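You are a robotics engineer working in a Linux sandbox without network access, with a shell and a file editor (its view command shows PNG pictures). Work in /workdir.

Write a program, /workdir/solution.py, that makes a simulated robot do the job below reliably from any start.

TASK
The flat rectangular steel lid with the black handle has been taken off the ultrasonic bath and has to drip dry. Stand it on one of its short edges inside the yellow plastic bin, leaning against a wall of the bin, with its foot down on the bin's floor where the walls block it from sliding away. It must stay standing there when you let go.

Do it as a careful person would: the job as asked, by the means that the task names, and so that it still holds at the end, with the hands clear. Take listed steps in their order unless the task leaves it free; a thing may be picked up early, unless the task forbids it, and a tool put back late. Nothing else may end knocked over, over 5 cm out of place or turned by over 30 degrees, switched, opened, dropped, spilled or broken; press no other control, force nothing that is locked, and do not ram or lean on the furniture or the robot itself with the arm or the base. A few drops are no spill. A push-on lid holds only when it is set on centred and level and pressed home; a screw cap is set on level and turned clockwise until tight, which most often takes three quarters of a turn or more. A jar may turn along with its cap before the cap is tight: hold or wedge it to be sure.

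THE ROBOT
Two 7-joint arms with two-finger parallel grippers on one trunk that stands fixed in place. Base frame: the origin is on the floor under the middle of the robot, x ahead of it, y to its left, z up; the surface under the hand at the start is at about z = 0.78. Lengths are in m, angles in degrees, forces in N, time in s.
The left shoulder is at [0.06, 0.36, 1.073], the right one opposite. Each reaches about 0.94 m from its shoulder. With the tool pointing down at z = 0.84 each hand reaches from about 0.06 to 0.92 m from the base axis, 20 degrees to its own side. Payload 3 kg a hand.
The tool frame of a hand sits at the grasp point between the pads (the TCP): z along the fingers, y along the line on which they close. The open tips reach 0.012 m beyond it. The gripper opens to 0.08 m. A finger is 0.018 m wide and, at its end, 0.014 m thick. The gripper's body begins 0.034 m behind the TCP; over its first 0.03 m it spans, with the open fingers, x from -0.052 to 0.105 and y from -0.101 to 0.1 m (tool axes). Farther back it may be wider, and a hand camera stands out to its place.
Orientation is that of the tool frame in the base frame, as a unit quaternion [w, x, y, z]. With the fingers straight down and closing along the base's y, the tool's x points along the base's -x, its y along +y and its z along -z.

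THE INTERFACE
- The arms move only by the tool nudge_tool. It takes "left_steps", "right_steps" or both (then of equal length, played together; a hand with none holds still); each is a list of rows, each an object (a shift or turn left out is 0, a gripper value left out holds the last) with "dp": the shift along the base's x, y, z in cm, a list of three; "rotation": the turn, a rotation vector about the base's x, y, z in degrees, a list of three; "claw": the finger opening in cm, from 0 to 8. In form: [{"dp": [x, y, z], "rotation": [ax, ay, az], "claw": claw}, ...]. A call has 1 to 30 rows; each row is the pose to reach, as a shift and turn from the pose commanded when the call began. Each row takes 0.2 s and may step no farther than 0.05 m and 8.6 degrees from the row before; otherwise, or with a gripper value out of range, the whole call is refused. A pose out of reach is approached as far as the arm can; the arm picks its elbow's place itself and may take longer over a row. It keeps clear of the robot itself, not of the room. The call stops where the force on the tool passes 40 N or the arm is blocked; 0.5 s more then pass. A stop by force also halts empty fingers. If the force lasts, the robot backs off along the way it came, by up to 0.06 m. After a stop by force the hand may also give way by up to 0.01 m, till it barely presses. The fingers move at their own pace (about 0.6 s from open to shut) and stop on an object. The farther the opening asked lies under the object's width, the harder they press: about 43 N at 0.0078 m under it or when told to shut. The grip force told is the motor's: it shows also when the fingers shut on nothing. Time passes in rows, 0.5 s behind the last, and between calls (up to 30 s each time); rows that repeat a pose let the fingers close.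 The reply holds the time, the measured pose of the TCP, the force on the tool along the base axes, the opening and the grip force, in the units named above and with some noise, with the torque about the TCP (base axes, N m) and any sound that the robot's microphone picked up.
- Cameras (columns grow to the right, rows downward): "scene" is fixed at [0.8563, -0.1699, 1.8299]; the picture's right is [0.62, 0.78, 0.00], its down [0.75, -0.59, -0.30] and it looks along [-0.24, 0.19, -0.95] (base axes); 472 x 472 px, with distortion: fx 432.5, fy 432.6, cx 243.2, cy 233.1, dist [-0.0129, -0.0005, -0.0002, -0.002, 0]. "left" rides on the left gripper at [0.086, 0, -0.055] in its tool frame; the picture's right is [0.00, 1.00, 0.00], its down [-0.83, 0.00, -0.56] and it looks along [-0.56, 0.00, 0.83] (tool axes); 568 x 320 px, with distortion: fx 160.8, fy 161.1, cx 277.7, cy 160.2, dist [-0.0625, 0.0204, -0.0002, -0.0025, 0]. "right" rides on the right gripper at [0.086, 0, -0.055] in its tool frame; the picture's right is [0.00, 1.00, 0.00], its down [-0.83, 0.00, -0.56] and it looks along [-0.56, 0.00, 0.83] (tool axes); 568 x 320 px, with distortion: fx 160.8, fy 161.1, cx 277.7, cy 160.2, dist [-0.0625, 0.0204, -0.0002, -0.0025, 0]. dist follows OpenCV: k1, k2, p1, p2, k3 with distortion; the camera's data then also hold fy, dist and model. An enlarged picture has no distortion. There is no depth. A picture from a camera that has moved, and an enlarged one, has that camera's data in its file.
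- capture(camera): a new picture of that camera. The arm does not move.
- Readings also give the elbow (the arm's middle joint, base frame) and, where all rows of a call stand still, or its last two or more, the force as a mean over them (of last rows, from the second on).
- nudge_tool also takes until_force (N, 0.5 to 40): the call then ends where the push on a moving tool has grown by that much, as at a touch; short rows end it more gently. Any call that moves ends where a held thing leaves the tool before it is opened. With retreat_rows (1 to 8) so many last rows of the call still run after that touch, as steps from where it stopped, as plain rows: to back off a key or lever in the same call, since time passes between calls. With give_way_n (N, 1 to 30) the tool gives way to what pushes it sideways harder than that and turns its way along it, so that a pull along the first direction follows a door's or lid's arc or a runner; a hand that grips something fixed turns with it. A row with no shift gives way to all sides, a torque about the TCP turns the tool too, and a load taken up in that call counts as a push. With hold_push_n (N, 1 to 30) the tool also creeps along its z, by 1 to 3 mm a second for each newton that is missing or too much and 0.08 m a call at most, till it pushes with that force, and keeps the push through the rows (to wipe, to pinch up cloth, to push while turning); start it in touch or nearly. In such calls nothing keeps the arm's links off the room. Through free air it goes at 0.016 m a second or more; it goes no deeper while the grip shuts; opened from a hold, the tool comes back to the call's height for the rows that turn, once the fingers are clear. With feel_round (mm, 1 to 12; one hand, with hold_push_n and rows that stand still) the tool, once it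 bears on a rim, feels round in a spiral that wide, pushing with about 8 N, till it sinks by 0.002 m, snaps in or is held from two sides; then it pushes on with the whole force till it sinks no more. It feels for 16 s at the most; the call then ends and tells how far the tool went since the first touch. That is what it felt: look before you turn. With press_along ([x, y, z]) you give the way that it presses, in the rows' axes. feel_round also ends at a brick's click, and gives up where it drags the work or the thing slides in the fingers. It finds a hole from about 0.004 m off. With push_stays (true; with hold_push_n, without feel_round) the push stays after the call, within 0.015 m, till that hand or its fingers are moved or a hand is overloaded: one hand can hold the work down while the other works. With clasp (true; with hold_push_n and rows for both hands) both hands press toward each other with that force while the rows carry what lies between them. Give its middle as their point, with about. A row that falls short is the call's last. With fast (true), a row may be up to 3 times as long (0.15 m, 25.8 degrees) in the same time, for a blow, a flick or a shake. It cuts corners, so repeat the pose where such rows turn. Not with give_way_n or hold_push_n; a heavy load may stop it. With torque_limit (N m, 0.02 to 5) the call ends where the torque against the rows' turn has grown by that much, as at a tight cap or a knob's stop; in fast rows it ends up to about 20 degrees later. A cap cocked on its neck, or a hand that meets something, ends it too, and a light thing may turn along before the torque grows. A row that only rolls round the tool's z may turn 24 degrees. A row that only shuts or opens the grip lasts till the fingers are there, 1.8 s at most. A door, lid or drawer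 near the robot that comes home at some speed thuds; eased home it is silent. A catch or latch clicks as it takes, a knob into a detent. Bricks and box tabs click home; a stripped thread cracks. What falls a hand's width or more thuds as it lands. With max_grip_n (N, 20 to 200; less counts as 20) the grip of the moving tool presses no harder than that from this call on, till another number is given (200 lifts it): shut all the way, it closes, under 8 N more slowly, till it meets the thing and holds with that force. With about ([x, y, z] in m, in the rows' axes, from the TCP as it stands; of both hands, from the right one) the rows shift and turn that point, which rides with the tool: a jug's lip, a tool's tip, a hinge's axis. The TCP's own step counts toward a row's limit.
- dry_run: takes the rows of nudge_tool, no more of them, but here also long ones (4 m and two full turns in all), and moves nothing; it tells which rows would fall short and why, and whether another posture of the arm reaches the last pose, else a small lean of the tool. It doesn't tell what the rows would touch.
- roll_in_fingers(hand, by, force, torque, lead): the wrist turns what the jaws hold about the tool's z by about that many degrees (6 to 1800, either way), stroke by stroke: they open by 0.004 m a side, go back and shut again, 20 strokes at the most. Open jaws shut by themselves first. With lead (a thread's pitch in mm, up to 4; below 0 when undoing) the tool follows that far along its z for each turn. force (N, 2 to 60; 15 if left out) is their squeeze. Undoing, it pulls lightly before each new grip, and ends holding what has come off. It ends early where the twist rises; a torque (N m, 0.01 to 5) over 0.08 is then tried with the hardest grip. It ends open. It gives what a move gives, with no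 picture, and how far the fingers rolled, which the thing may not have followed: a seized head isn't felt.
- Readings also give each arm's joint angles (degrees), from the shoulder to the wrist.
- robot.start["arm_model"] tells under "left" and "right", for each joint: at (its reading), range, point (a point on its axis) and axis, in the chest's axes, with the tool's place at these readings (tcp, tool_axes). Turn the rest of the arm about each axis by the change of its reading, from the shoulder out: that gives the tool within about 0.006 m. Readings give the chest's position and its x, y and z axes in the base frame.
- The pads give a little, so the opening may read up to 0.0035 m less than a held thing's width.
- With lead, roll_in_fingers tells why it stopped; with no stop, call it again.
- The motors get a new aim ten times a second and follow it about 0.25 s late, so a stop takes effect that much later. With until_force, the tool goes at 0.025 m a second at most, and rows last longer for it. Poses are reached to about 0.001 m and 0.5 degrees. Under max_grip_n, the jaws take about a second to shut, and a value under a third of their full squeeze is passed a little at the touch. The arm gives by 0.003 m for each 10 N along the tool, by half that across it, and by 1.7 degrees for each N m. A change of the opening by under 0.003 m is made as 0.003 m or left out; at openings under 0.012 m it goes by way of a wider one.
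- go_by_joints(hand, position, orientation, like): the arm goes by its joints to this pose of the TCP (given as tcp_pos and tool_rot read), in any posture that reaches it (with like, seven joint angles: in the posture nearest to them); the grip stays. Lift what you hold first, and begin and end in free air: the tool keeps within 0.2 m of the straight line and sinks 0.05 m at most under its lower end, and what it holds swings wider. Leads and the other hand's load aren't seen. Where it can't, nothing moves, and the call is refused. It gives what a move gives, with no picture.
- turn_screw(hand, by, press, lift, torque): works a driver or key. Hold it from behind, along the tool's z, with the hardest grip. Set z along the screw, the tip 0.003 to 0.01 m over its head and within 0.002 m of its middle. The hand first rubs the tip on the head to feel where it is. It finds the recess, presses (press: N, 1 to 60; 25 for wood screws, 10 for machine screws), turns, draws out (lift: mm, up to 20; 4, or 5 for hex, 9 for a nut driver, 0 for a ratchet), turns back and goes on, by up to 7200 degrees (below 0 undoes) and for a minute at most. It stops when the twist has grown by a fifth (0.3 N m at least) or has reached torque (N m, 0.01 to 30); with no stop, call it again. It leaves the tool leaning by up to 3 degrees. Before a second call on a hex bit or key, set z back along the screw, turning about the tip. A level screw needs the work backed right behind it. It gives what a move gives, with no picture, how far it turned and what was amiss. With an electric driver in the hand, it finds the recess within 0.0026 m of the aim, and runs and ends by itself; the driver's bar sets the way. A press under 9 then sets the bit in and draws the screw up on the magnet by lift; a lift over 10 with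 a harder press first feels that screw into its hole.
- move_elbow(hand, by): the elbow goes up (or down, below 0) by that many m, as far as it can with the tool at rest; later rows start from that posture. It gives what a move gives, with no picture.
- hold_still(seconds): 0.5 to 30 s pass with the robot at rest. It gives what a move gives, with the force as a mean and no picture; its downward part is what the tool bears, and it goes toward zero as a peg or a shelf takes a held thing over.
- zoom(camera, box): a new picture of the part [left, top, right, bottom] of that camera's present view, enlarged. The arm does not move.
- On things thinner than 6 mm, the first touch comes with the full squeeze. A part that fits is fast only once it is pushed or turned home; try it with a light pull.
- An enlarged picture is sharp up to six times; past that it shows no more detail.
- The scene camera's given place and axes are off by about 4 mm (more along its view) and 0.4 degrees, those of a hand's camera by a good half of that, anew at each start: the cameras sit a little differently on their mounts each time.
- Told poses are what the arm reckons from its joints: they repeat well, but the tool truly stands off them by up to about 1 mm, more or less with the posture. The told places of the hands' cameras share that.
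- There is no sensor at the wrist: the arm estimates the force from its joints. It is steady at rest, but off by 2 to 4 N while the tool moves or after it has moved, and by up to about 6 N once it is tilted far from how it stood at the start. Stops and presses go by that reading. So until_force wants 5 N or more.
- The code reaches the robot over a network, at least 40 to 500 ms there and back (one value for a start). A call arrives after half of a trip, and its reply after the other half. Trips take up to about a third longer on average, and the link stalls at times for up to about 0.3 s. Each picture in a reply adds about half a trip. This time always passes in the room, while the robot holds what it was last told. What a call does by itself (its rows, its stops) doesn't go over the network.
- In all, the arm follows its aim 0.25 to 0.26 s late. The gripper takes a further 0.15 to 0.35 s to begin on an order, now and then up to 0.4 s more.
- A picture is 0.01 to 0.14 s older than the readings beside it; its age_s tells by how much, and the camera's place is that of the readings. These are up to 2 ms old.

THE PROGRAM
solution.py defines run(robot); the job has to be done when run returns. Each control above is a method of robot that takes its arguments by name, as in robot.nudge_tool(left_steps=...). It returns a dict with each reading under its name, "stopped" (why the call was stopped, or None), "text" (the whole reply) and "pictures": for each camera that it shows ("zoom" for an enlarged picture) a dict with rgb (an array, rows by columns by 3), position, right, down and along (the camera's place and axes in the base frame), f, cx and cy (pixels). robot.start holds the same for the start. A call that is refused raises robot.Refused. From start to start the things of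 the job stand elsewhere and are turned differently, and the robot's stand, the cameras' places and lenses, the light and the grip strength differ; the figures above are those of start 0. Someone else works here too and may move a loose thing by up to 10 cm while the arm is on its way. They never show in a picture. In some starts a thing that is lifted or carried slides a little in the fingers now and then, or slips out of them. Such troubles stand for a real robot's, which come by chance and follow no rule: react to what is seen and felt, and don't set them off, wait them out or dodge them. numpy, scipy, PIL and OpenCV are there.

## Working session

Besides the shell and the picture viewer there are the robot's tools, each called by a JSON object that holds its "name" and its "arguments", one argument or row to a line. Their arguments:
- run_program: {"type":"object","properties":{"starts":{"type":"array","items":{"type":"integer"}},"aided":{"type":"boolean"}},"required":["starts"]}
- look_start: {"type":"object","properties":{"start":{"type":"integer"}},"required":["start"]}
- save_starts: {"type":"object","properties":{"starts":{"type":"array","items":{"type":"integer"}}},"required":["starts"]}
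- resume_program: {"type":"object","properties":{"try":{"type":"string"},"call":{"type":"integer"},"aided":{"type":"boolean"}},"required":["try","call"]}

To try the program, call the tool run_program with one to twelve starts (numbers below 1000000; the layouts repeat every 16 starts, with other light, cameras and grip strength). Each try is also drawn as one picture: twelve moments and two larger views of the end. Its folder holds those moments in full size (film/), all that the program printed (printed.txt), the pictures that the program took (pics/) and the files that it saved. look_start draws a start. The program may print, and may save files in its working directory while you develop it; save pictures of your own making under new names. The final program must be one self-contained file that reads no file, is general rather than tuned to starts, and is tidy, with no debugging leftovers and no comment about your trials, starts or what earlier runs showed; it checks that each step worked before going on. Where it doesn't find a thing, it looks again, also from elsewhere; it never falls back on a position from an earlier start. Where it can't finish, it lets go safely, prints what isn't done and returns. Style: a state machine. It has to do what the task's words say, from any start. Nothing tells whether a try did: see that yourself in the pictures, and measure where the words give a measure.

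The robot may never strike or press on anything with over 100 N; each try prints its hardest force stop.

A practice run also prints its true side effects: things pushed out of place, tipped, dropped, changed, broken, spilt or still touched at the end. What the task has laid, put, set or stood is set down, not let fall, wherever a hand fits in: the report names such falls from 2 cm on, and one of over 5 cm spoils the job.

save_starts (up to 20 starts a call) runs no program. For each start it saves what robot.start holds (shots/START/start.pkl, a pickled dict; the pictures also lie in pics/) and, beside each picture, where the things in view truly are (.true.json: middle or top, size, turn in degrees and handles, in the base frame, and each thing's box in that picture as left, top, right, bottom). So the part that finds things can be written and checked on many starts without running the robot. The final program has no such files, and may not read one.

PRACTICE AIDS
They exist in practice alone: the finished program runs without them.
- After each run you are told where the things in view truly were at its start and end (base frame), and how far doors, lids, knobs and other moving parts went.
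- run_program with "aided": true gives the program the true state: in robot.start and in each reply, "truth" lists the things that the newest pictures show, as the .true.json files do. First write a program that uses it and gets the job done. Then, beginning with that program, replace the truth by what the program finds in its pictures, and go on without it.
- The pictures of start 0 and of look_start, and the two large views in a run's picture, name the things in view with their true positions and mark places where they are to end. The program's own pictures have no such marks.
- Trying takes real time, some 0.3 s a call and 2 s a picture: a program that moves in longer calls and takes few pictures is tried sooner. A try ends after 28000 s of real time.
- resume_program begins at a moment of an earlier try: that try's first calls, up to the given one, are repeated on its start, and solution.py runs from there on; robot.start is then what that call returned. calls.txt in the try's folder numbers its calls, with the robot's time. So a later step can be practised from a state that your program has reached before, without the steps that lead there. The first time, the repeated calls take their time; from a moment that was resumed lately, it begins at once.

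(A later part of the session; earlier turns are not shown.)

View /workdir/runs/028_start76/film.png

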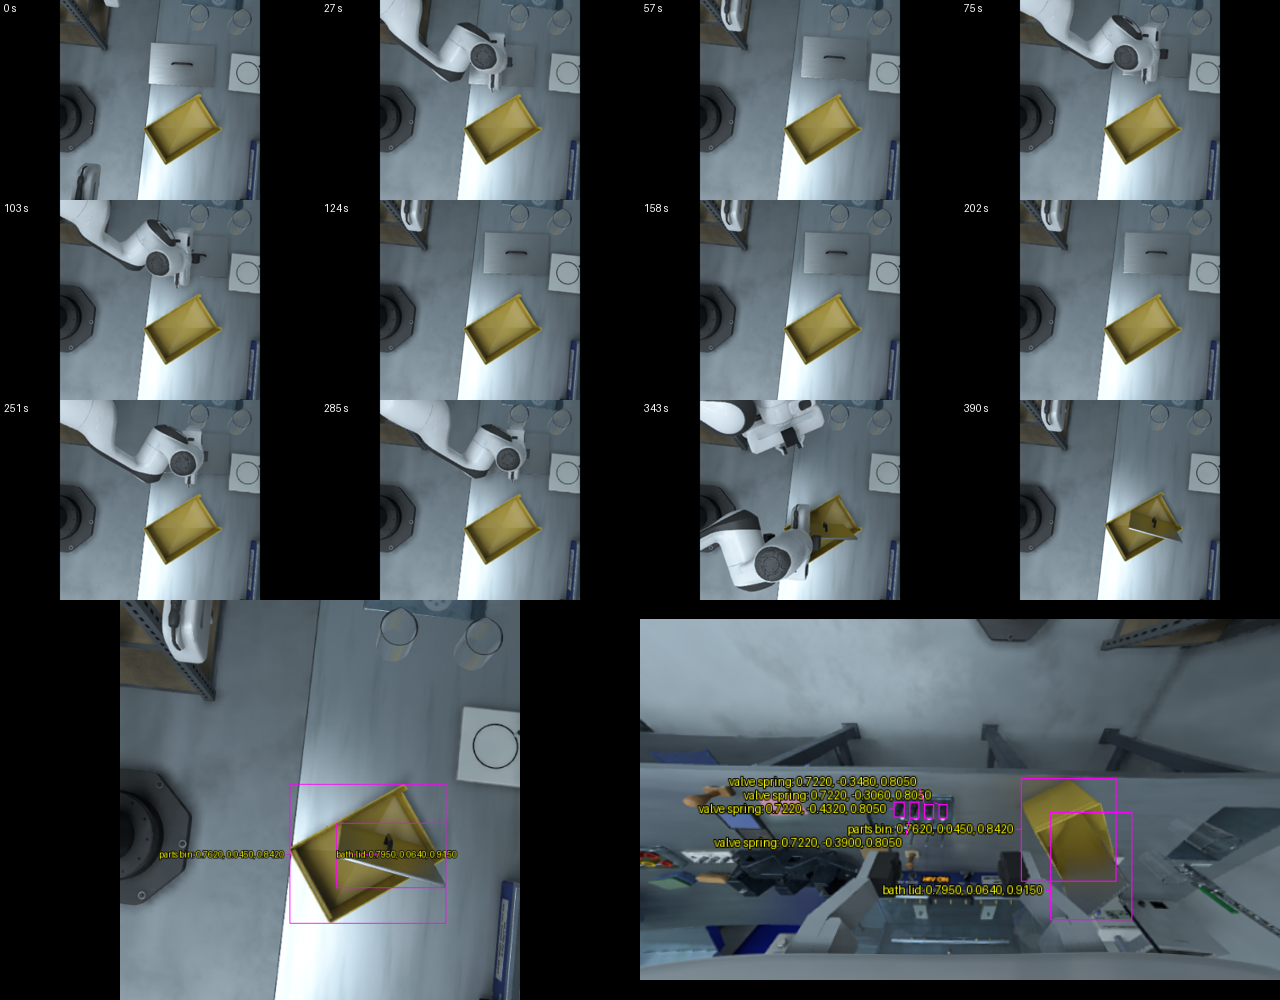

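```bash
cd /workdir && wc -l src/*.py && cat src/a_head.py src/b_arm.py
```

```text
  104 src/a_head.py
  129 src/b_arm.py
  304 src/c_plan.py
  125 src/d_view.py
  383 src/e_fit.py
  139 src/f_robot.py
  331 src/g_job.py
 1515 total
"""Stand the bath lid on a short edge in the yellow bin.

The lid is wider than the bin, so it stands upright only on the skew: its foot cuts across a
corner of the bin, where both walls block it, and it leans on the opposite long wall.  One hand
lifts it by the handle and hands it to the other, which pinches its top edge and so stays outside
the bin while it sets the lid down.

Frames.  Lid: origin in the middle of the plate, x along its length toward the end that will be
on top, z toward the handle.  Bin: origin under its middle, x across it, y toward its back wall.
"""
from collections import namedtuple
from itertools import product

import cv2
import numpy as np
from scipy import ndimage
from scipy.spatial.transform import Rotation

HANDS = ("left", "right")
OTHER = {"left": "right", "right": "left"}

BENCH_Z = 0.78
LOW_THINGS_Z = 0.91            # the bin and the loose things on the bench stay under this height
LOW_DEPTH = 0.34               # farther back than this from the bench's front edge stand tall machines

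SHELF_X, SHELF_Y = 0.42, 0.487  # shelves stand at the robot's left, behind this x and beyond this y

LID_HALF = np.array([0.131, 0.084, 0.003])
LID_BEVEL = 0.0005
BAR_HEIGHT, BAR_HALF, BAR_RADIUS, BAR_BEND = 0.024, 0.041, 0.004, 0.010

BIN_HEIGHT, BIN_FLOOR, BIN_LIP = 0.125, 0.004, 0.069
BIN_RIM_HALF = np.array([0.0738, 0.1172])
BIN_BASE_HALF = np.array([0.0688, 0.1120])
BIN_INSIDE = np.array([0.071, 0.112])       # from the middle to the inner faces of the walls

X, Y, Z = np.eye(3)


# ---------------------------------------------------------------- poses

def unit(vectors):
    return vectors / np.maximum(np.linalg.norm(vectors, axis=-1, keepdims=True), 1e-9)


def dot(first, second):
    return np.sum(first * second, axis=-1)


def shift(x=0.0, y=0.0, z=0.0):
    pose = np.eye(4)
    pose[:3, 3] = x, y, z
    return pose


def turn(axis, degrees):
    pose = np.eye(4)
    pose[:3, :3] = Rotation.from_rotvec(axis * np.radians(degrees)).as_matrix()
    return pose


def inverse(pose):
    return np.linalg.inv(pose)


def apply(pose, points):
    """Points (m, 3) of a frame, for one pose or a stack of poses."""
    return points @ np.swapaxes(pose[..., :3, :3], -1, -2) + pose[..., None, :3, 3]


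def turn_between(first, second):
    """Rotation vectors, in base axes, that take the first orientations to the second."""
    change = second[..., :3, :3] @ np.swapaxes(first[..., :3, :3], -1, -2)
    return Rotation.from_matrix(change.reshape(-1, 3, 3)).as_rotvec().reshape(change.shape[:-1])


def apart(first, second):
    """Distance in m and angle in degrees between poses."""
    return (np.linalg.norm(second[..., :3, 3] - first[..., :3, 3], axis=-1),
            np.degrees(np.linalg.norm(turn_between(first, second), axis=-1)))


def blend(first, second, part):
    """The poses that lie this part of the way along straight moves."""
    first, second = np.broadcast_arrays(first, second)
    step = Rotation.from_rotvec(part * turn_between(first, second).reshape(-1, 3)).as_matrix()
    pose = first + part * (second - first)
    pose[..., :3, :3] = step.reshape(pose.shape[:-2] + (3, 3)) @ first[..., :3, :3]
    return pose


def heading(pose):
    return np.degrees(np.arctan2(pose[1, 0], pose[0, 0]))


def slope(lid):
    return np.degrees(np.arcsin(np.clip(lid[2, 0], -1, 1)))


def box_distance(points, half):
    """Signed distance from points to a box about the origin."""
    out = np.abs(points) - half
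    return np.linalg.norm(np.maximum(out, 0), axis=-1) + np.minimum(out.max(axis=-1), 0)


# ---------------------------------------------------------------- arms

# Joint angles at which the hands wait, high over the bench's edge; the left elbow is tucked in.
REST = {"left": (-26, -23, 23, 123, 9, 79, -5), "right": (6, -20, 4, 126, 1, 75, 9)}
TUCKED_Y = 0.28
SWEEP_PARTS = 10

# Balls (x, y, z, radius) in the tool frame that cover the gripper's body, its camera and the wrist.
HAND_BALLS = np.array(
    [(0, y, -0.064, 0.032) for y in (-0.075, -0.038, 0, 0.038, 0.075)]
    + [(0.086, 0, -0.062, 0.026), (0.05, 0, -0.09, 0.025), (-0.028, 0, -0.07, 0.026),
       (0, 0, -0.125, 0.05), (0, 0, -0.175, 0.055), (0, 0, -0.235, 0.055)])
# Balls on the forearm: how far from the elbow to the wrist, how far along the axis of the nearer one, radius.
FOREARM_BALLS = np.array([(0, 0.06, 0.058), (0, -0.06, 0.058), (0.25, 0, 0.075), (0.5, 0, 0.075), (0.75, 0, 0.075),
                          (1, 0.06, 0.065), (1, -0.06, 0.065)])
BALL_RADII = np.concatenate([HAND_BALLS[:, 3], FOREARM_BALLS[:, 2]])


def finger_balls(opening):
    return np.array([(0, side * (opening / 2 + out), z, radius) for side in (1, -1)
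                     for out, z, radius in ((0.007, 0.004, 0.012), (0.011, -0.012, 0.013), (0.016, -0.028, 0.016))])


Track = namedtuple("Track", "joints cost balls")


class Arm:
    """Kinematics of one arm, for many postures at once."""

    def __init__(self, start, hand):
        model = start["arm_model"][hand]
        axes, origin = np.array(start["chest axes"]), np.array(start["chest position"])
        self.at = np.radians(model["at"])
        self.low, self.high = np.radians(model["range"]).T
        self.points = np.array(model["point"]) @ axes + origin
        self.axes = np.array(model["axis"]) @ axes
        self.axes /= np.linalg.norm(self.axes, axis=1, keepdims=True)
        self.crosses = np.cross(np.eye(3), self.axes[:, None])
        self.tool = shift(*(np.array(model["tcp"]) @ axes + origin))
        self.tool[:3, :3] = Rotation.from_matrix((np.array(model["tool_axes"]) @ axes).T).as_matrix()
        self.shoulder = self.points[0]
        self.last_joint = apply(inverse(self.tool), self.points[6:])[0]
        self.wrist_offset = np.linalg.norm(self.points[6] - self.points[5])
        self.span = (np.linalg.norm(self.points[3] - self.points[1])
                     + np.linalg.norm(self.points[5] - self.points[3]))
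        self.rest = np.radians(REST[hand])
        self.parked = self.forward(self.rest[None])[0][0]

    def forward(self, joints):
        """Tool poses, and a point and the axis of each joint."""
        pose = np.tile(np.eye(4), (len(joints), 1, 1))
        link = pose.copy()
        points, axes = [], []
        for point, axis, cross, angle in zip(self.points, self.axes, self.crosses, (joints - self.at).T):
            points.append(pose[:, :3, :3] @ point + pose[:, :3, 3])
            axes.append(pose[:, :3, :3] @ axis)
            angle = angle[:, None, None]
            link[:, :3, :3] = np.eye(3) + np.sin(angle) * cross + (1 - np.cos(angle)) * (cross @ cross)
            link[:, :3, 3] = point - link[:, :3, :3] @ point
            pose = pose @ link
        return pose @ self.tool, np.stack(points, 1), np.stack(axes, 1)

    def balls(self, joints):
        tool, points, axes = self.forward(joints)
        part, aside = FOREARM_BALLS[:, :1], FOREARM_BALLS[:, 1:2]
        forearm = (1 - part) * (points[:, 3:4] + aside * axes[:, 3:4]) + part * (points[:, 5:6] + aside * axes[:, 5:6])
        return np.concatenate([apply(tool, HAND_BALLS[:, :3]), forearm], axis=1)

    def may_reach(self, tools):
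        """A quick test: could the wrist lie near enough to the shoulder?"""
        joint = apply(tools, self.last_joint[None])[:, 0] - self.shoulder
        along = np.abs(np.sum(joint * tools[:, :3, 2], axis=1))
        across = np.sqrt(np.sum(joint ** 2, axis=1) - along ** 2) - self.wrist_offset
        return np.hypot(along, across) < self.span

    def step(self, joints, goal, tuck=False):
        """One damped step toward the goals.  The spare freedom eases the joints, and may tuck the elbow in."""
        tool, points, axes = self.forward(joints)
        error = np.hstack([goal[:, :3, 3] - tool[:, :3, 3], 0.3 * turn_between(tool, goal)])
        columns = np.concatenate([np.cross(axes, tool[:, None, :3, 3] - points), 0.3 * axes], axis=2)
        jacobian = np.swapaxes(columns, 1, 2)
        relief = 0.25 * (np.maximum(self.low + 0.45 - joints, 0) - np.maximum(joints - self.high + 0.45, 0))
        if tuck:
            outward = np.cross(axes[:, :3], points[:, 3:4] - points[:, :3])[..., 1]
            relief[:, :3] -= 30 * np.clip(points[:, 3, 1:2] - TUCKED_Y, 0, 0.04) * outward
        error -= (jacobian @ relief[..., None])[..., 0]
        weights = np.linalg.solve(jacobian @ columns + 2e-4 * np.eye(6), error[..., None])
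        change = (columns @ weights)[..., 0] + relief
        change /= np.maximum(np.abs(change).max(axis=1, keepdims=True) / 0.35, 1)
        return np.clip(joints + change, self.low, self.high)

    def strain(self, joints, goal):
        """A cost that grows near the ends of the joints and of the reach, and is endless off the goal."""
        tool, points, _ = self.forward(joints)
        distance, angle = apart(tool, goal)
        room = np.degrees(np.minimum(joints - self.low, self.high - joints).min(axis=1))
        slack = self.span - np.linalg.norm(points[:, 5] - self.shoulder, axis=1)
        strain = np.maximum(1 - room / 20, 0) ** 2 + np.maximum(1 - slack / 0.03, 0) ** 2
        return np.where((distance > 0.003) | (angle > 1.5) | (strain > 0.7), np.inf, 3 * strain)

    def postures(self, joints, goal, parts, tuck=False):
        """The postures along straight tool moves, each with its aim."""
        joints = np.broadcast_to(joints, (len(goal), 7))
        first = self.forward(joints)[0]
        for part in np.arange(1, parts + 1) / parts:
            aim = blend(first, goal, part)
            for _ in range(4):
                joints = self.step(joints, aim, tuck)
            yield joints, aim

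    def follow(self, joints, goal, parts=6):
        """Straight tool moves, in which the arm finds its own posture."""
        postures, aims = zip(*self.postures(joints, goal, parts))
        return Track(postures[-1], np.max(list(map(self.strain, postures, aims)), axis=0),
                     np.stack(list(map(self.balls, postures)), axis=1))

    def sweep(self, first, last):
        """The arm's balls as it goes by its joints from the first postures to the last."""
        parts = np.arange(1, SWEEP_PARTS + 1) / SWEEP_PARTS
        return np.stack([self.balls(first + part * (last - first)) for part in parts], axis=1)

    def swing(self, joints, goal):
        """Moves by the joints, to postures with the elbow tucked in."""
        last = list(self.postures(joints, goal, 6, tuck=True))[-1][0]
        for _ in range(3):
            last = self.step(last, goal)
        return Track(last, self.strain(last, goal), self.sweep(joints, last))
```

```bash
cd /workdir && cat src/c_plan.py
```

```text
# ---------------------------------------------------------------- planning

TOOL_DOWN = turn(Y, 180)
STAND_OFF = shift(z=-0.07)     # tool poses begin and end this far back along the fingers
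CARRY_Z = 0.925                # the lid's lowest edge while it is carried
DRAG_LENGTH = 0.09
END_FOR_END = turn(Z, 180)
BIN_CORNERS = list(product((1, -1), repeat=2))
CLEAR_Z = 1.13                 # an empty hand rises this high before it goes home

# skew: between the lid's foot and the bin's long walls; gaps: from its corners to the long wall and the end wall
# height: of the foot over the bin's floor
Stance = namedtuple("Stance", "skew slope gaps height")
OVER_BIN = Stance(33, 82, (0.015, 0.025), CARRY_Z - BENCH_Z)
LOW_IN_BIN = Stance(33, 82, (0.015, 0.025), 0.014)
SEATED = Stance(47.5, 78.5, (-0.0015, -0.005), 0.009)     # the light bin yields, so that both walls come to touch
STANDING = Stance(46, 78, (0.0, 0.0), 0.0)
SLID_DOWN = Stance(0, 41, (0.0, 0.012), 0.0)              # the whole foot lies against the long wall

LID_POINTS = np.array([(x, y, -1) for x in np.linspace(-1, 1, 7) for y in (-1, 0, 1)]) * LID_HALF

# tool: the tool's pose in the lid's frame
Grip = namedtuple("Grip", "tool cost")
# joints: the giver's, with the lid lifted
Picking = namedtuple("Picking", "lid grip joints cost")
# approach, placing: the taker's balls on those ways
Taking = namedtuple("Taking", "pinch approach placing cost")
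# The giver lifts the lid with the grip and brings it to the meeting pose, where the other hand pinches it.
Plan = namedtuple("Plan", "giver lid grip meeting pinch cost")
# first, last: tool poses with the fingertips on the plate
Drag = namedtuple("Drag", "hand first last cost")


def handle_grips():
    """Grips on the handle's bar, leaning along it (pitch) or across it (roll) for more reach."""
    return [Grip(shift(z=BAR_HEIGHT - 0.002) @ turn(X, roll) @ turn(Y, pitch) @ turn(Z, spin) @ TOOL_DOWN,
                 0.8 * (pitch / 30) ** 2 + 3 * (roll / 20) ** 2)
            for pitch, roll, spin in product((0, 12, -12, 24, -24, 34, -34), (0, 10, -10, 20, -20), (0, 180))]


def edge_pinches():
    """Pinches of the plate in the middle of its top edge or, where it holds less well, at a top corner."""
    depth = 0.019
    places = [(0, angle) for angle in (0, 12, -12, 24, -24)]
    places += [(side, side * angle) for side in (1, -1) for angle in range(0, 91, 15)]
    return [Grip(shift(LID_HALF[0] - depth, side * (LID_HALF[1] - depth)) @ turn(Z, angle) @ turn(Y, -90)
                 @ turn(Z, spin), 2.0 * abs(side))
            for (side, angle), spin in product(places, (90, -90))]


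def across_corner(bin_pose, corner, stance):
    """The lid with its foot across a corner of the bin, leaning away from that corner."""
    skew, signs = np.radians(stance.skew), np.array(corner)
    x, y = signs * (BIN_INSIDE - stance.gaps - LID_HALF[1] * np.array([np.sin(skew), np.cos(skew)]))
    z = BIN_FLOOR + stance.height + 2 * LID_HALF[2] * np.cos(np.radians(stance.slope))
    toward = np.degrees(np.arctan2(-signs[1] * np.sin(skew), -signs[0] * np.cos(skew)))
    return bin_pose @ shift(x, y, z) @ turn(Z, toward) @ turn(Y, -stance.slope) @ shift(LID_HALF[0], 0, -LID_HALF[2])


def corner_faced(lid, bin_pose):
    return tuple(np.where((inverse(bin_pose) @ lid)[:2, 2] > 0, 1, -1))


def leaning_way(bin_pose, corner):
    return np.array([across_corner(bin_pose, corner, stance) for stance in (OVER_BIN, LOW_IN_BIN, SEATED)])


def laid_flat(lid):
    return shift(*lid[:2, 3], BENCH_Z + LID_HALF[2]) @ turn(Z, heading(lid))


def raised(lid):
    return shift(z=max(CARRY_Z - apply(lid, LID_POINTS)[:, 2].min(), 0.0)) @ lid


def risen(tools):
    """Tool poses moved up, where they are lower, to the height from which a hand goes home."""
    tools = tools.copy()
    tools[..., 2, 3] = np.maximum(tools[..., 2, 3], CLEAR_Z)
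    return tools


def bin_gap(points, bin_pose):
    local = apply(inverse(bin_pose), points) - BIN_HEIGHT / 2 * Z
    return box_distance(local, np.append(BIN_RIM_HALF, BIN_HEIGHT / 2))


def lifted(lid, bin_pose):
    """The lid raised from where it lies, and drawn off the bin if it could catch on the rim from outside."""
    beside = -0.02 < bin_gap(apply(lid, LID_POINTS), bin_pose).min() < 0.03
    return shift(*(0.02 * beside * unit(lid[:2, 3] - bin_pose[:2, 3]))) @ raised(lid)


def gap_cost(gap, least=0.004, ample=0.035):
    return np.where(gap < least, np.inf, 2 * np.maximum(1 - gap / ample, 0) ** 2)


def lid_gap(balls, lid):
    """Least gap between the balls (n, m, 3) of an arm and the lid with its handle."""
    local = apply(inverse(lid), balls)
    bar = box_distance(local - BAR_HEIGHT / 2 * Z, np.array([BAR_HALF, 0, BAR_HEIGHT / 2]) + BAR_RADIUS)
    return (np.minimum(box_distance(local, LID_HALF), bar) - BALL_RADII[:balls.shape[-2]]).min(axis=-1)


def passing_gap(balls, lids):
    """For ways (n, moments, m, 3) of an arm, the least gap of each to its lid."""
    return np.min([lid_gap(moment, lids) for moment in np.swapaxes(balls, 0, 1)], axis=0)


def arms_gap(first, second):
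    """Least gap between the balls of two arms, over all their moments."""
    between = first.reshape(-1, len(BALL_RADII), 1, 1, 3) - second.reshape(-1, len(BALL_RADII), 3)
    return (np.linalg.norm(between, axis=-1) - BALL_RADII[:, None, None] - BALL_RADII).min()


class Planner:
    """Chooses grips and poses that the arms can follow without touching anything."""

    def __init__(self, arms, joints, bin_pose, bench):
        self.arms, self.joints, self.bin, self.bench = arms, joints, bin_pose, bench

    def room_gap(self, points, radii):
        """Least gap from balls (n, ..., m, 3) to the bench, the shelves, the bin and the other things.

        The outlines of the other things are rough, so they make a way dear but never rule it out.
        """
        shelves = np.hypot(np.maximum(points[..., 0] - SHELF_X, 0), np.maximum(SHELF_Y - points[..., 1], 0))
        gap = np.minimum.reduce([bin_gap(points, self.bin), points[..., 2] - BENCH_Z, shelves]) - radii
        return np.minimum(gap, np.maximum(self.bench.gap(points) - radii, 0.008)).reshape(len(points), -1).min(axis=1)

    def carry_cost(self, first, last, holds):
        """What it costs that a carried lid comes near the tall things between these tool poses."""
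        lids = np.array([blend(first, last, part) @ inverse(holds) for part in np.linspace(0.1, 1, 6)])
        return gap_cost(self.bench.distances(apply(lids, LID_POINTS))[1].min(axis=(0, 2)) + 0.004, ample=0.05)

    def travel(self, hand, joints, goals, parts=5, holds=None):
        """Follow one straight move after the other, counting strain, nearness and turning."""
        arm, cost, extra, balls = self.arms[hand], 0.0, 0.0, []
        for goal in goals:
            joints = np.broadcast_to(joints, (len(goal), 7))
            first = arm.forward(joints)[0]
            extra = extra + 0.002 * apart(first, goal)[1]
            if holds is not None:
                extra = extra + self.carry_cost(first, goal, holds)
            joints, strain, swept = arm.follow(joints, goal, parts)
            cost = np.maximum(cost, strain + gap_cost(self.room_gap(swept, BALL_RADII)))
            balls.append(swept)
        return Track(joints, cost + extra, np.concatenate(balls, axis=1))

    def meetings(self, keep=150):
        """Poses of the lid at which it can change hands, and their costs: best is free bench all round beneath it."""
        flat = np.array([shift(self.bench.edge + depth, y, BENCH_Z + 0.01) @ turn(Z, yaw)
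                         for depth, y, yaw in product((0.08, 0.14), np.arange(-0.12, 0.27, 0.055), range(0, 360, 20))])
        ground = apply(flat, LID_POINTS)
        room = np.minimum(bin_gap(ground, self.bin), self.bench.distances(ground)[0]).min(axis=1)
        costs = (2.5 * np.maximum(1 - room / 0.04, 0).clip(0, 1.5) ** 2 + np.abs(flat[:, 1, 3] - self.bin[1, 3])
                 + 0.03 / (flat[:, 0, 3] - self.bench.edge))
        best = np.argsort(costs)[:keep]
        return np.array([raised(pose @ turn(Y, -30)) for pose in flat[best]]), costs[best]

    def corner_cost(self, corner):
        """The lid should lean over free bench and not toward the machines behind it."""
        rest = leaning_way(self.bin, corner)[-1]
        room = self.bench.distances(apply(rest, LID_POINTS[-3:]))[0].min()
        return 8 * max(np.cos(np.radians(heading(rest))) - 0.2, 0) + gap_cost(room + 0.02)

    def placing(self, hand, joints, pinches, corners):
        """Carry the pinched lid into the bin, let go, and leave without touching it."""
        arm = self.arms[hand]
        ways = {corner: leaning_way(self.bin, corner) for corner in set(corners)}
        costs = {corner: self.corner_cost(corner) for corner in ways}
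        lids = np.array([ways[corner] for corner in corners])
        over, low, seated = np.swapaxes(lids @ pinches[:, None], 0, 1)
        carry = self.travel(hand, joints, [over], 8, pinches)
        lower = self.travel(hand, carry.joints, [low, seated, seated @ STAND_OFF, risen(seated @ STAND_OFF)], 2)
        cost = np.maximum(carry.cost, lower.cost) + [costs[corner] for corner in corners]
        cost += gap_cost(passing_gap(arm.sweep(lower.joints, arm.rest), lids[:, -1]), 0.01, 0.04)
        return Track(lower.joints, cost, np.concatenate([carry.balls, lower.balls], axis=1))

    def best_corner(self, hand, pinch):
        cost = self.placing(hand, self.joints[hand], np.array([pinch] * len(BIN_CORNERS)), BIN_CORNERS).cost
        return BIN_CORNERS[cost.argmin()] if np.isfinite(cost.min()) else None

    def viewpoint(self, holder, pinch, corner):
        """A pose from which the free hand's camera sees the face of the lid while it is set down, or None."""
        hand, lid = OTHER[holder], leaning_way(self.bin, corner)[0]
        working = self.placing(holder, self.joints[holder], pinch[None], [corner]).balls[0]
        tools = np.array([shift(*self.bin[:2, 3], CLEAR_Z) @ turn(Z, bearing) @ shift(-distance) @ turn(Y, -35)
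                          for bearing, distance in product(range(-90, 91, 10), (0.25, 0.32, 0.39))]) @ TOOL_DOWN
        way = self.arms[hand].swing(self.joints[hand], tools)
        gaps = np.minimum(passing_gap(way.balls, lid), [arms_gap(balls, working) for balls in way.balls])
        sight = tools[:, :2, 3] - lid[:2, 3]
        cost = (way.cost + gap_cost(gaps, 0.05, 0.10) + gap_cost(self.room_gap(way.balls, BALL_RADII), 0.015)
                + 3 * (1 - np.abs(unit(sight) @ lid[:2, 2])) ** 2 + 2 * np.linalg.norm(sight, axis=1))
        return tools[cost.argmin()] if np.isfinite(cost.min()) else None

    def approach(self, hand, goals):
        """Swing to stand off the first tool poses, then go straight to them and to the others."""
        come = self.arms[hand].swing(self.joints[hand], goals[0] @ STAND_OFF)
        track = self.travel(hand, come.joints, goals, 3)
        cost = np.maximum(come.cost + gap_cost(self.room_gap(come.balls, BALL_RADII)), track.cost)
        return Track(track.joints, cost + 0.15 * np.abs(come.joints - self.joints[hand]).max(axis=1),
                     np.concatenate([come.balls, track.balls], axis=1))

    def pickings(self, hand, lid, keep=10):
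        """The easiest ways to take the lid by its handle and lift it."""
        ways = list(product((lid, lid @ END_FOR_END), handle_grips()))
        tools = np.array([pose @ grip.tool for pose, grip in ways])
        track = self.approach(hand, [tools, lifted(lid, self.bin) @ inverse(lid) @ tools])
        cost = track.cost + [grip.cost for _, grip in ways]
        cost[lid_gap(apply(tools, HAND_BALLS[:, :3]), np.array([pose for pose, _ in ways])) < 0.002] = np.inf
        return [Picking(ways[i][0], ways[i][1].tool, track.joints[i], cost[i])
                for i in np.argsort(cost)[:keep] if np.isfinite(cost[i])]

    def usable_pinches(self):
        """Pinches and corners of the bin that leave the gripper clear of the lid and, at the end, of the room."""
        found = []
        for pinch, corner in product(edge_pinches(), BIN_CORNERS):
            balls = apply(pinch.tool, HAND_BALLS[:, :3])[None]
            if lid_gap(balls, np.eye(4))[0] > 0.0:
                placed = apply(leaning_way(self.bin, corner)[-1], balls)
                if np.isfinite(gap_cost(self.room_gap(placed, HAND_BALLS[:, 3])))[0]:
                    found.append((pinch, corner))
        return found

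    def takings(self, hand, meetings):
        """For each meeting pose, ways to pinch the lid there and to set it in the bin, cheapest first."""
        ways = list(product(range(len(meetings)), self.usable_pinches()))
        where = np.array([index for index, _ in ways])
        pinches = np.array([pinch.tool for _, (pinch, _) in ways])
        corners = [corner for _, (_, corner) in ways]
        cost = np.array([pinch.cost for _, (pinch, _) in ways])
        tools = meetings[where] @ pinches
        rest = {corner: leaning_way(self.bin, corner)[-1] for corner in BIN_CORNERS}
        rests = np.array([rest[corner] for corner in corners]) @ pinches
        arm = self.arms[hand]
        near = np.flatnonzero(arm.may_reach(tools) & arm.may_reach(rests) & (apart(tools, rests)[1] < 130))
        if not len(near):
            return {}
        come = self.approach(hand, [tools[near]])
        clear = passing_gap(come.balls[:, :SWEEP_PARTS], meetings[where[near]])
        cost[near] += come.cost + gap_cost(clear, 0.02, 0.05)
        good = np.isfinite(cost[near])
        if not good.any():
            return {}
        near, approach = near[good], come.balls[good]
        place = self.placing(hand, come.joints[good], pinches[near], [corners[i] for i in near])
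        total = cost[near] + place.cost
        found = {}
        for i in np.argsort(total)[:np.isfinite(total).sum()]:
            found.setdefault(where[near[i]], []).append(Taking(pinches[near[i]], approach[i], place.balls[i], total[i]))
        return found

    def hand_over(self, giver, pickings):
        """The cheapest plan for a giver that has one of these pickings."""
        meetings, meeting_costs = self.meetings()
        takings = self.takings(OTHER[giver], meetings) if pickings else {}
        ways = list(product(pickings, takings))
        if not ways:
            return None
        where = [index for _, index in ways]
        grips = np.array([picking.grip for picking, _ in ways])
        tools = meetings[where] @ grips
        bring = self.travel(giver, np.array([picking.joints for picking, _ in ways]), [tools], 8, grips)
        leave = self.travel(giver, bring.joints, [tools @ STAND_OFF], 2)
        home = self.arms[giver].sweep(leave.joints, self.arms[giver].rest)
        costs = bring.cost + leave.cost / 2 + meeting_costs[where]
        options = sorted(((costs[i] + picking.cost + taking.cost, i, n) for i, (picking, index) in enumerate(ways)
                          for n, taking in enumerate(takings[index][:14]) if np.isfinite(costs[i])))
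        waiting = self.arms[OTHER[giver]].balls(self.joints[OTHER[giver]][None])
        best = None
        for cost, i, n in options[:1500]:
            if best and cost >= best.cost:
                break
            picking, index = ways[i]
            pinch, approach, placing, _ = takings[index][n]
            gap = min(arms_gap(bring.balls[i], waiting), arms_gap(approach, bring.balls[i, -1]),
                      arms_gap(np.concatenate([leave.balls[i], home[i]]), approach[-1]), arms_gap(placing, home[i, -1]))
            cost += gap_cost(gap, 0.02, 0.07) + gap_cost(lid_gap(home[i], meetings[index]).min())
            if np.isfinite(cost) and (best is None or cost < best.cost):
                best = Plan(giver, picking.lid, picking.grip, meetings[index], pinch, float(cost))
        return best

    def whole_job(self, lid):
        plans = [self.hand_over(hand, self.pickings(hand, lid)) for hand in HANDS]
        return min(filter(None, plans), key=lambda plan: plan.cost, default=None)

    def dragging(self, lid):
        """The easiest way to pull a far lid toward a shoulder with the fingertips on its plate, or None."""
        drags = []
        for hand, aside in product(HANDS, range(-45, 46, 15)):
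            x, y, _ = self.arms[hand].shoulder - lid[:3, 3]
            frame = shift(*lid[:3, 3]) @ turn(Z, np.degrees(np.arctan2(y, x)) + aside)
            out = np.min((LID_HALF[:2] - 0.025) / np.maximum(np.abs(frame[:3, 0] @ lid[:3, :2]), 1e-6))
            firsts = np.array([frame @ shift(out, 0, LID_HALF[2] + 0.018) @ turn(Z, -aside) @ turn(Y, pitch)
                               @ turn(Z, spin) @ TOOL_DOWN for pitch, spin in product((15, 25, 35, 45), (0, 180))])
            pull = shift(*(DRAG_LENGTH * frame[:3, 0]))
            swept = np.concatenate([apply(blend(lid, pull @ lid, part), LID_POINTS) for part in (0.5, 1)])
            room = np.minimum(bin_gap(swept, self.bin), np.maximum(self.bench.distances(swept)[0], 0.008)).min()
            costs = self.approach(hand, [firsts, pull @ firsts]).cost + gap_cost(room) + (aside / 45) ** 2
            drags += [Drag(hand, first, pull @ first, cost) for first, cost in zip(firsts, costs) if np.isfinite(cost)]
        return min(drags, key=lambda drag: drag.cost, default=None)
```

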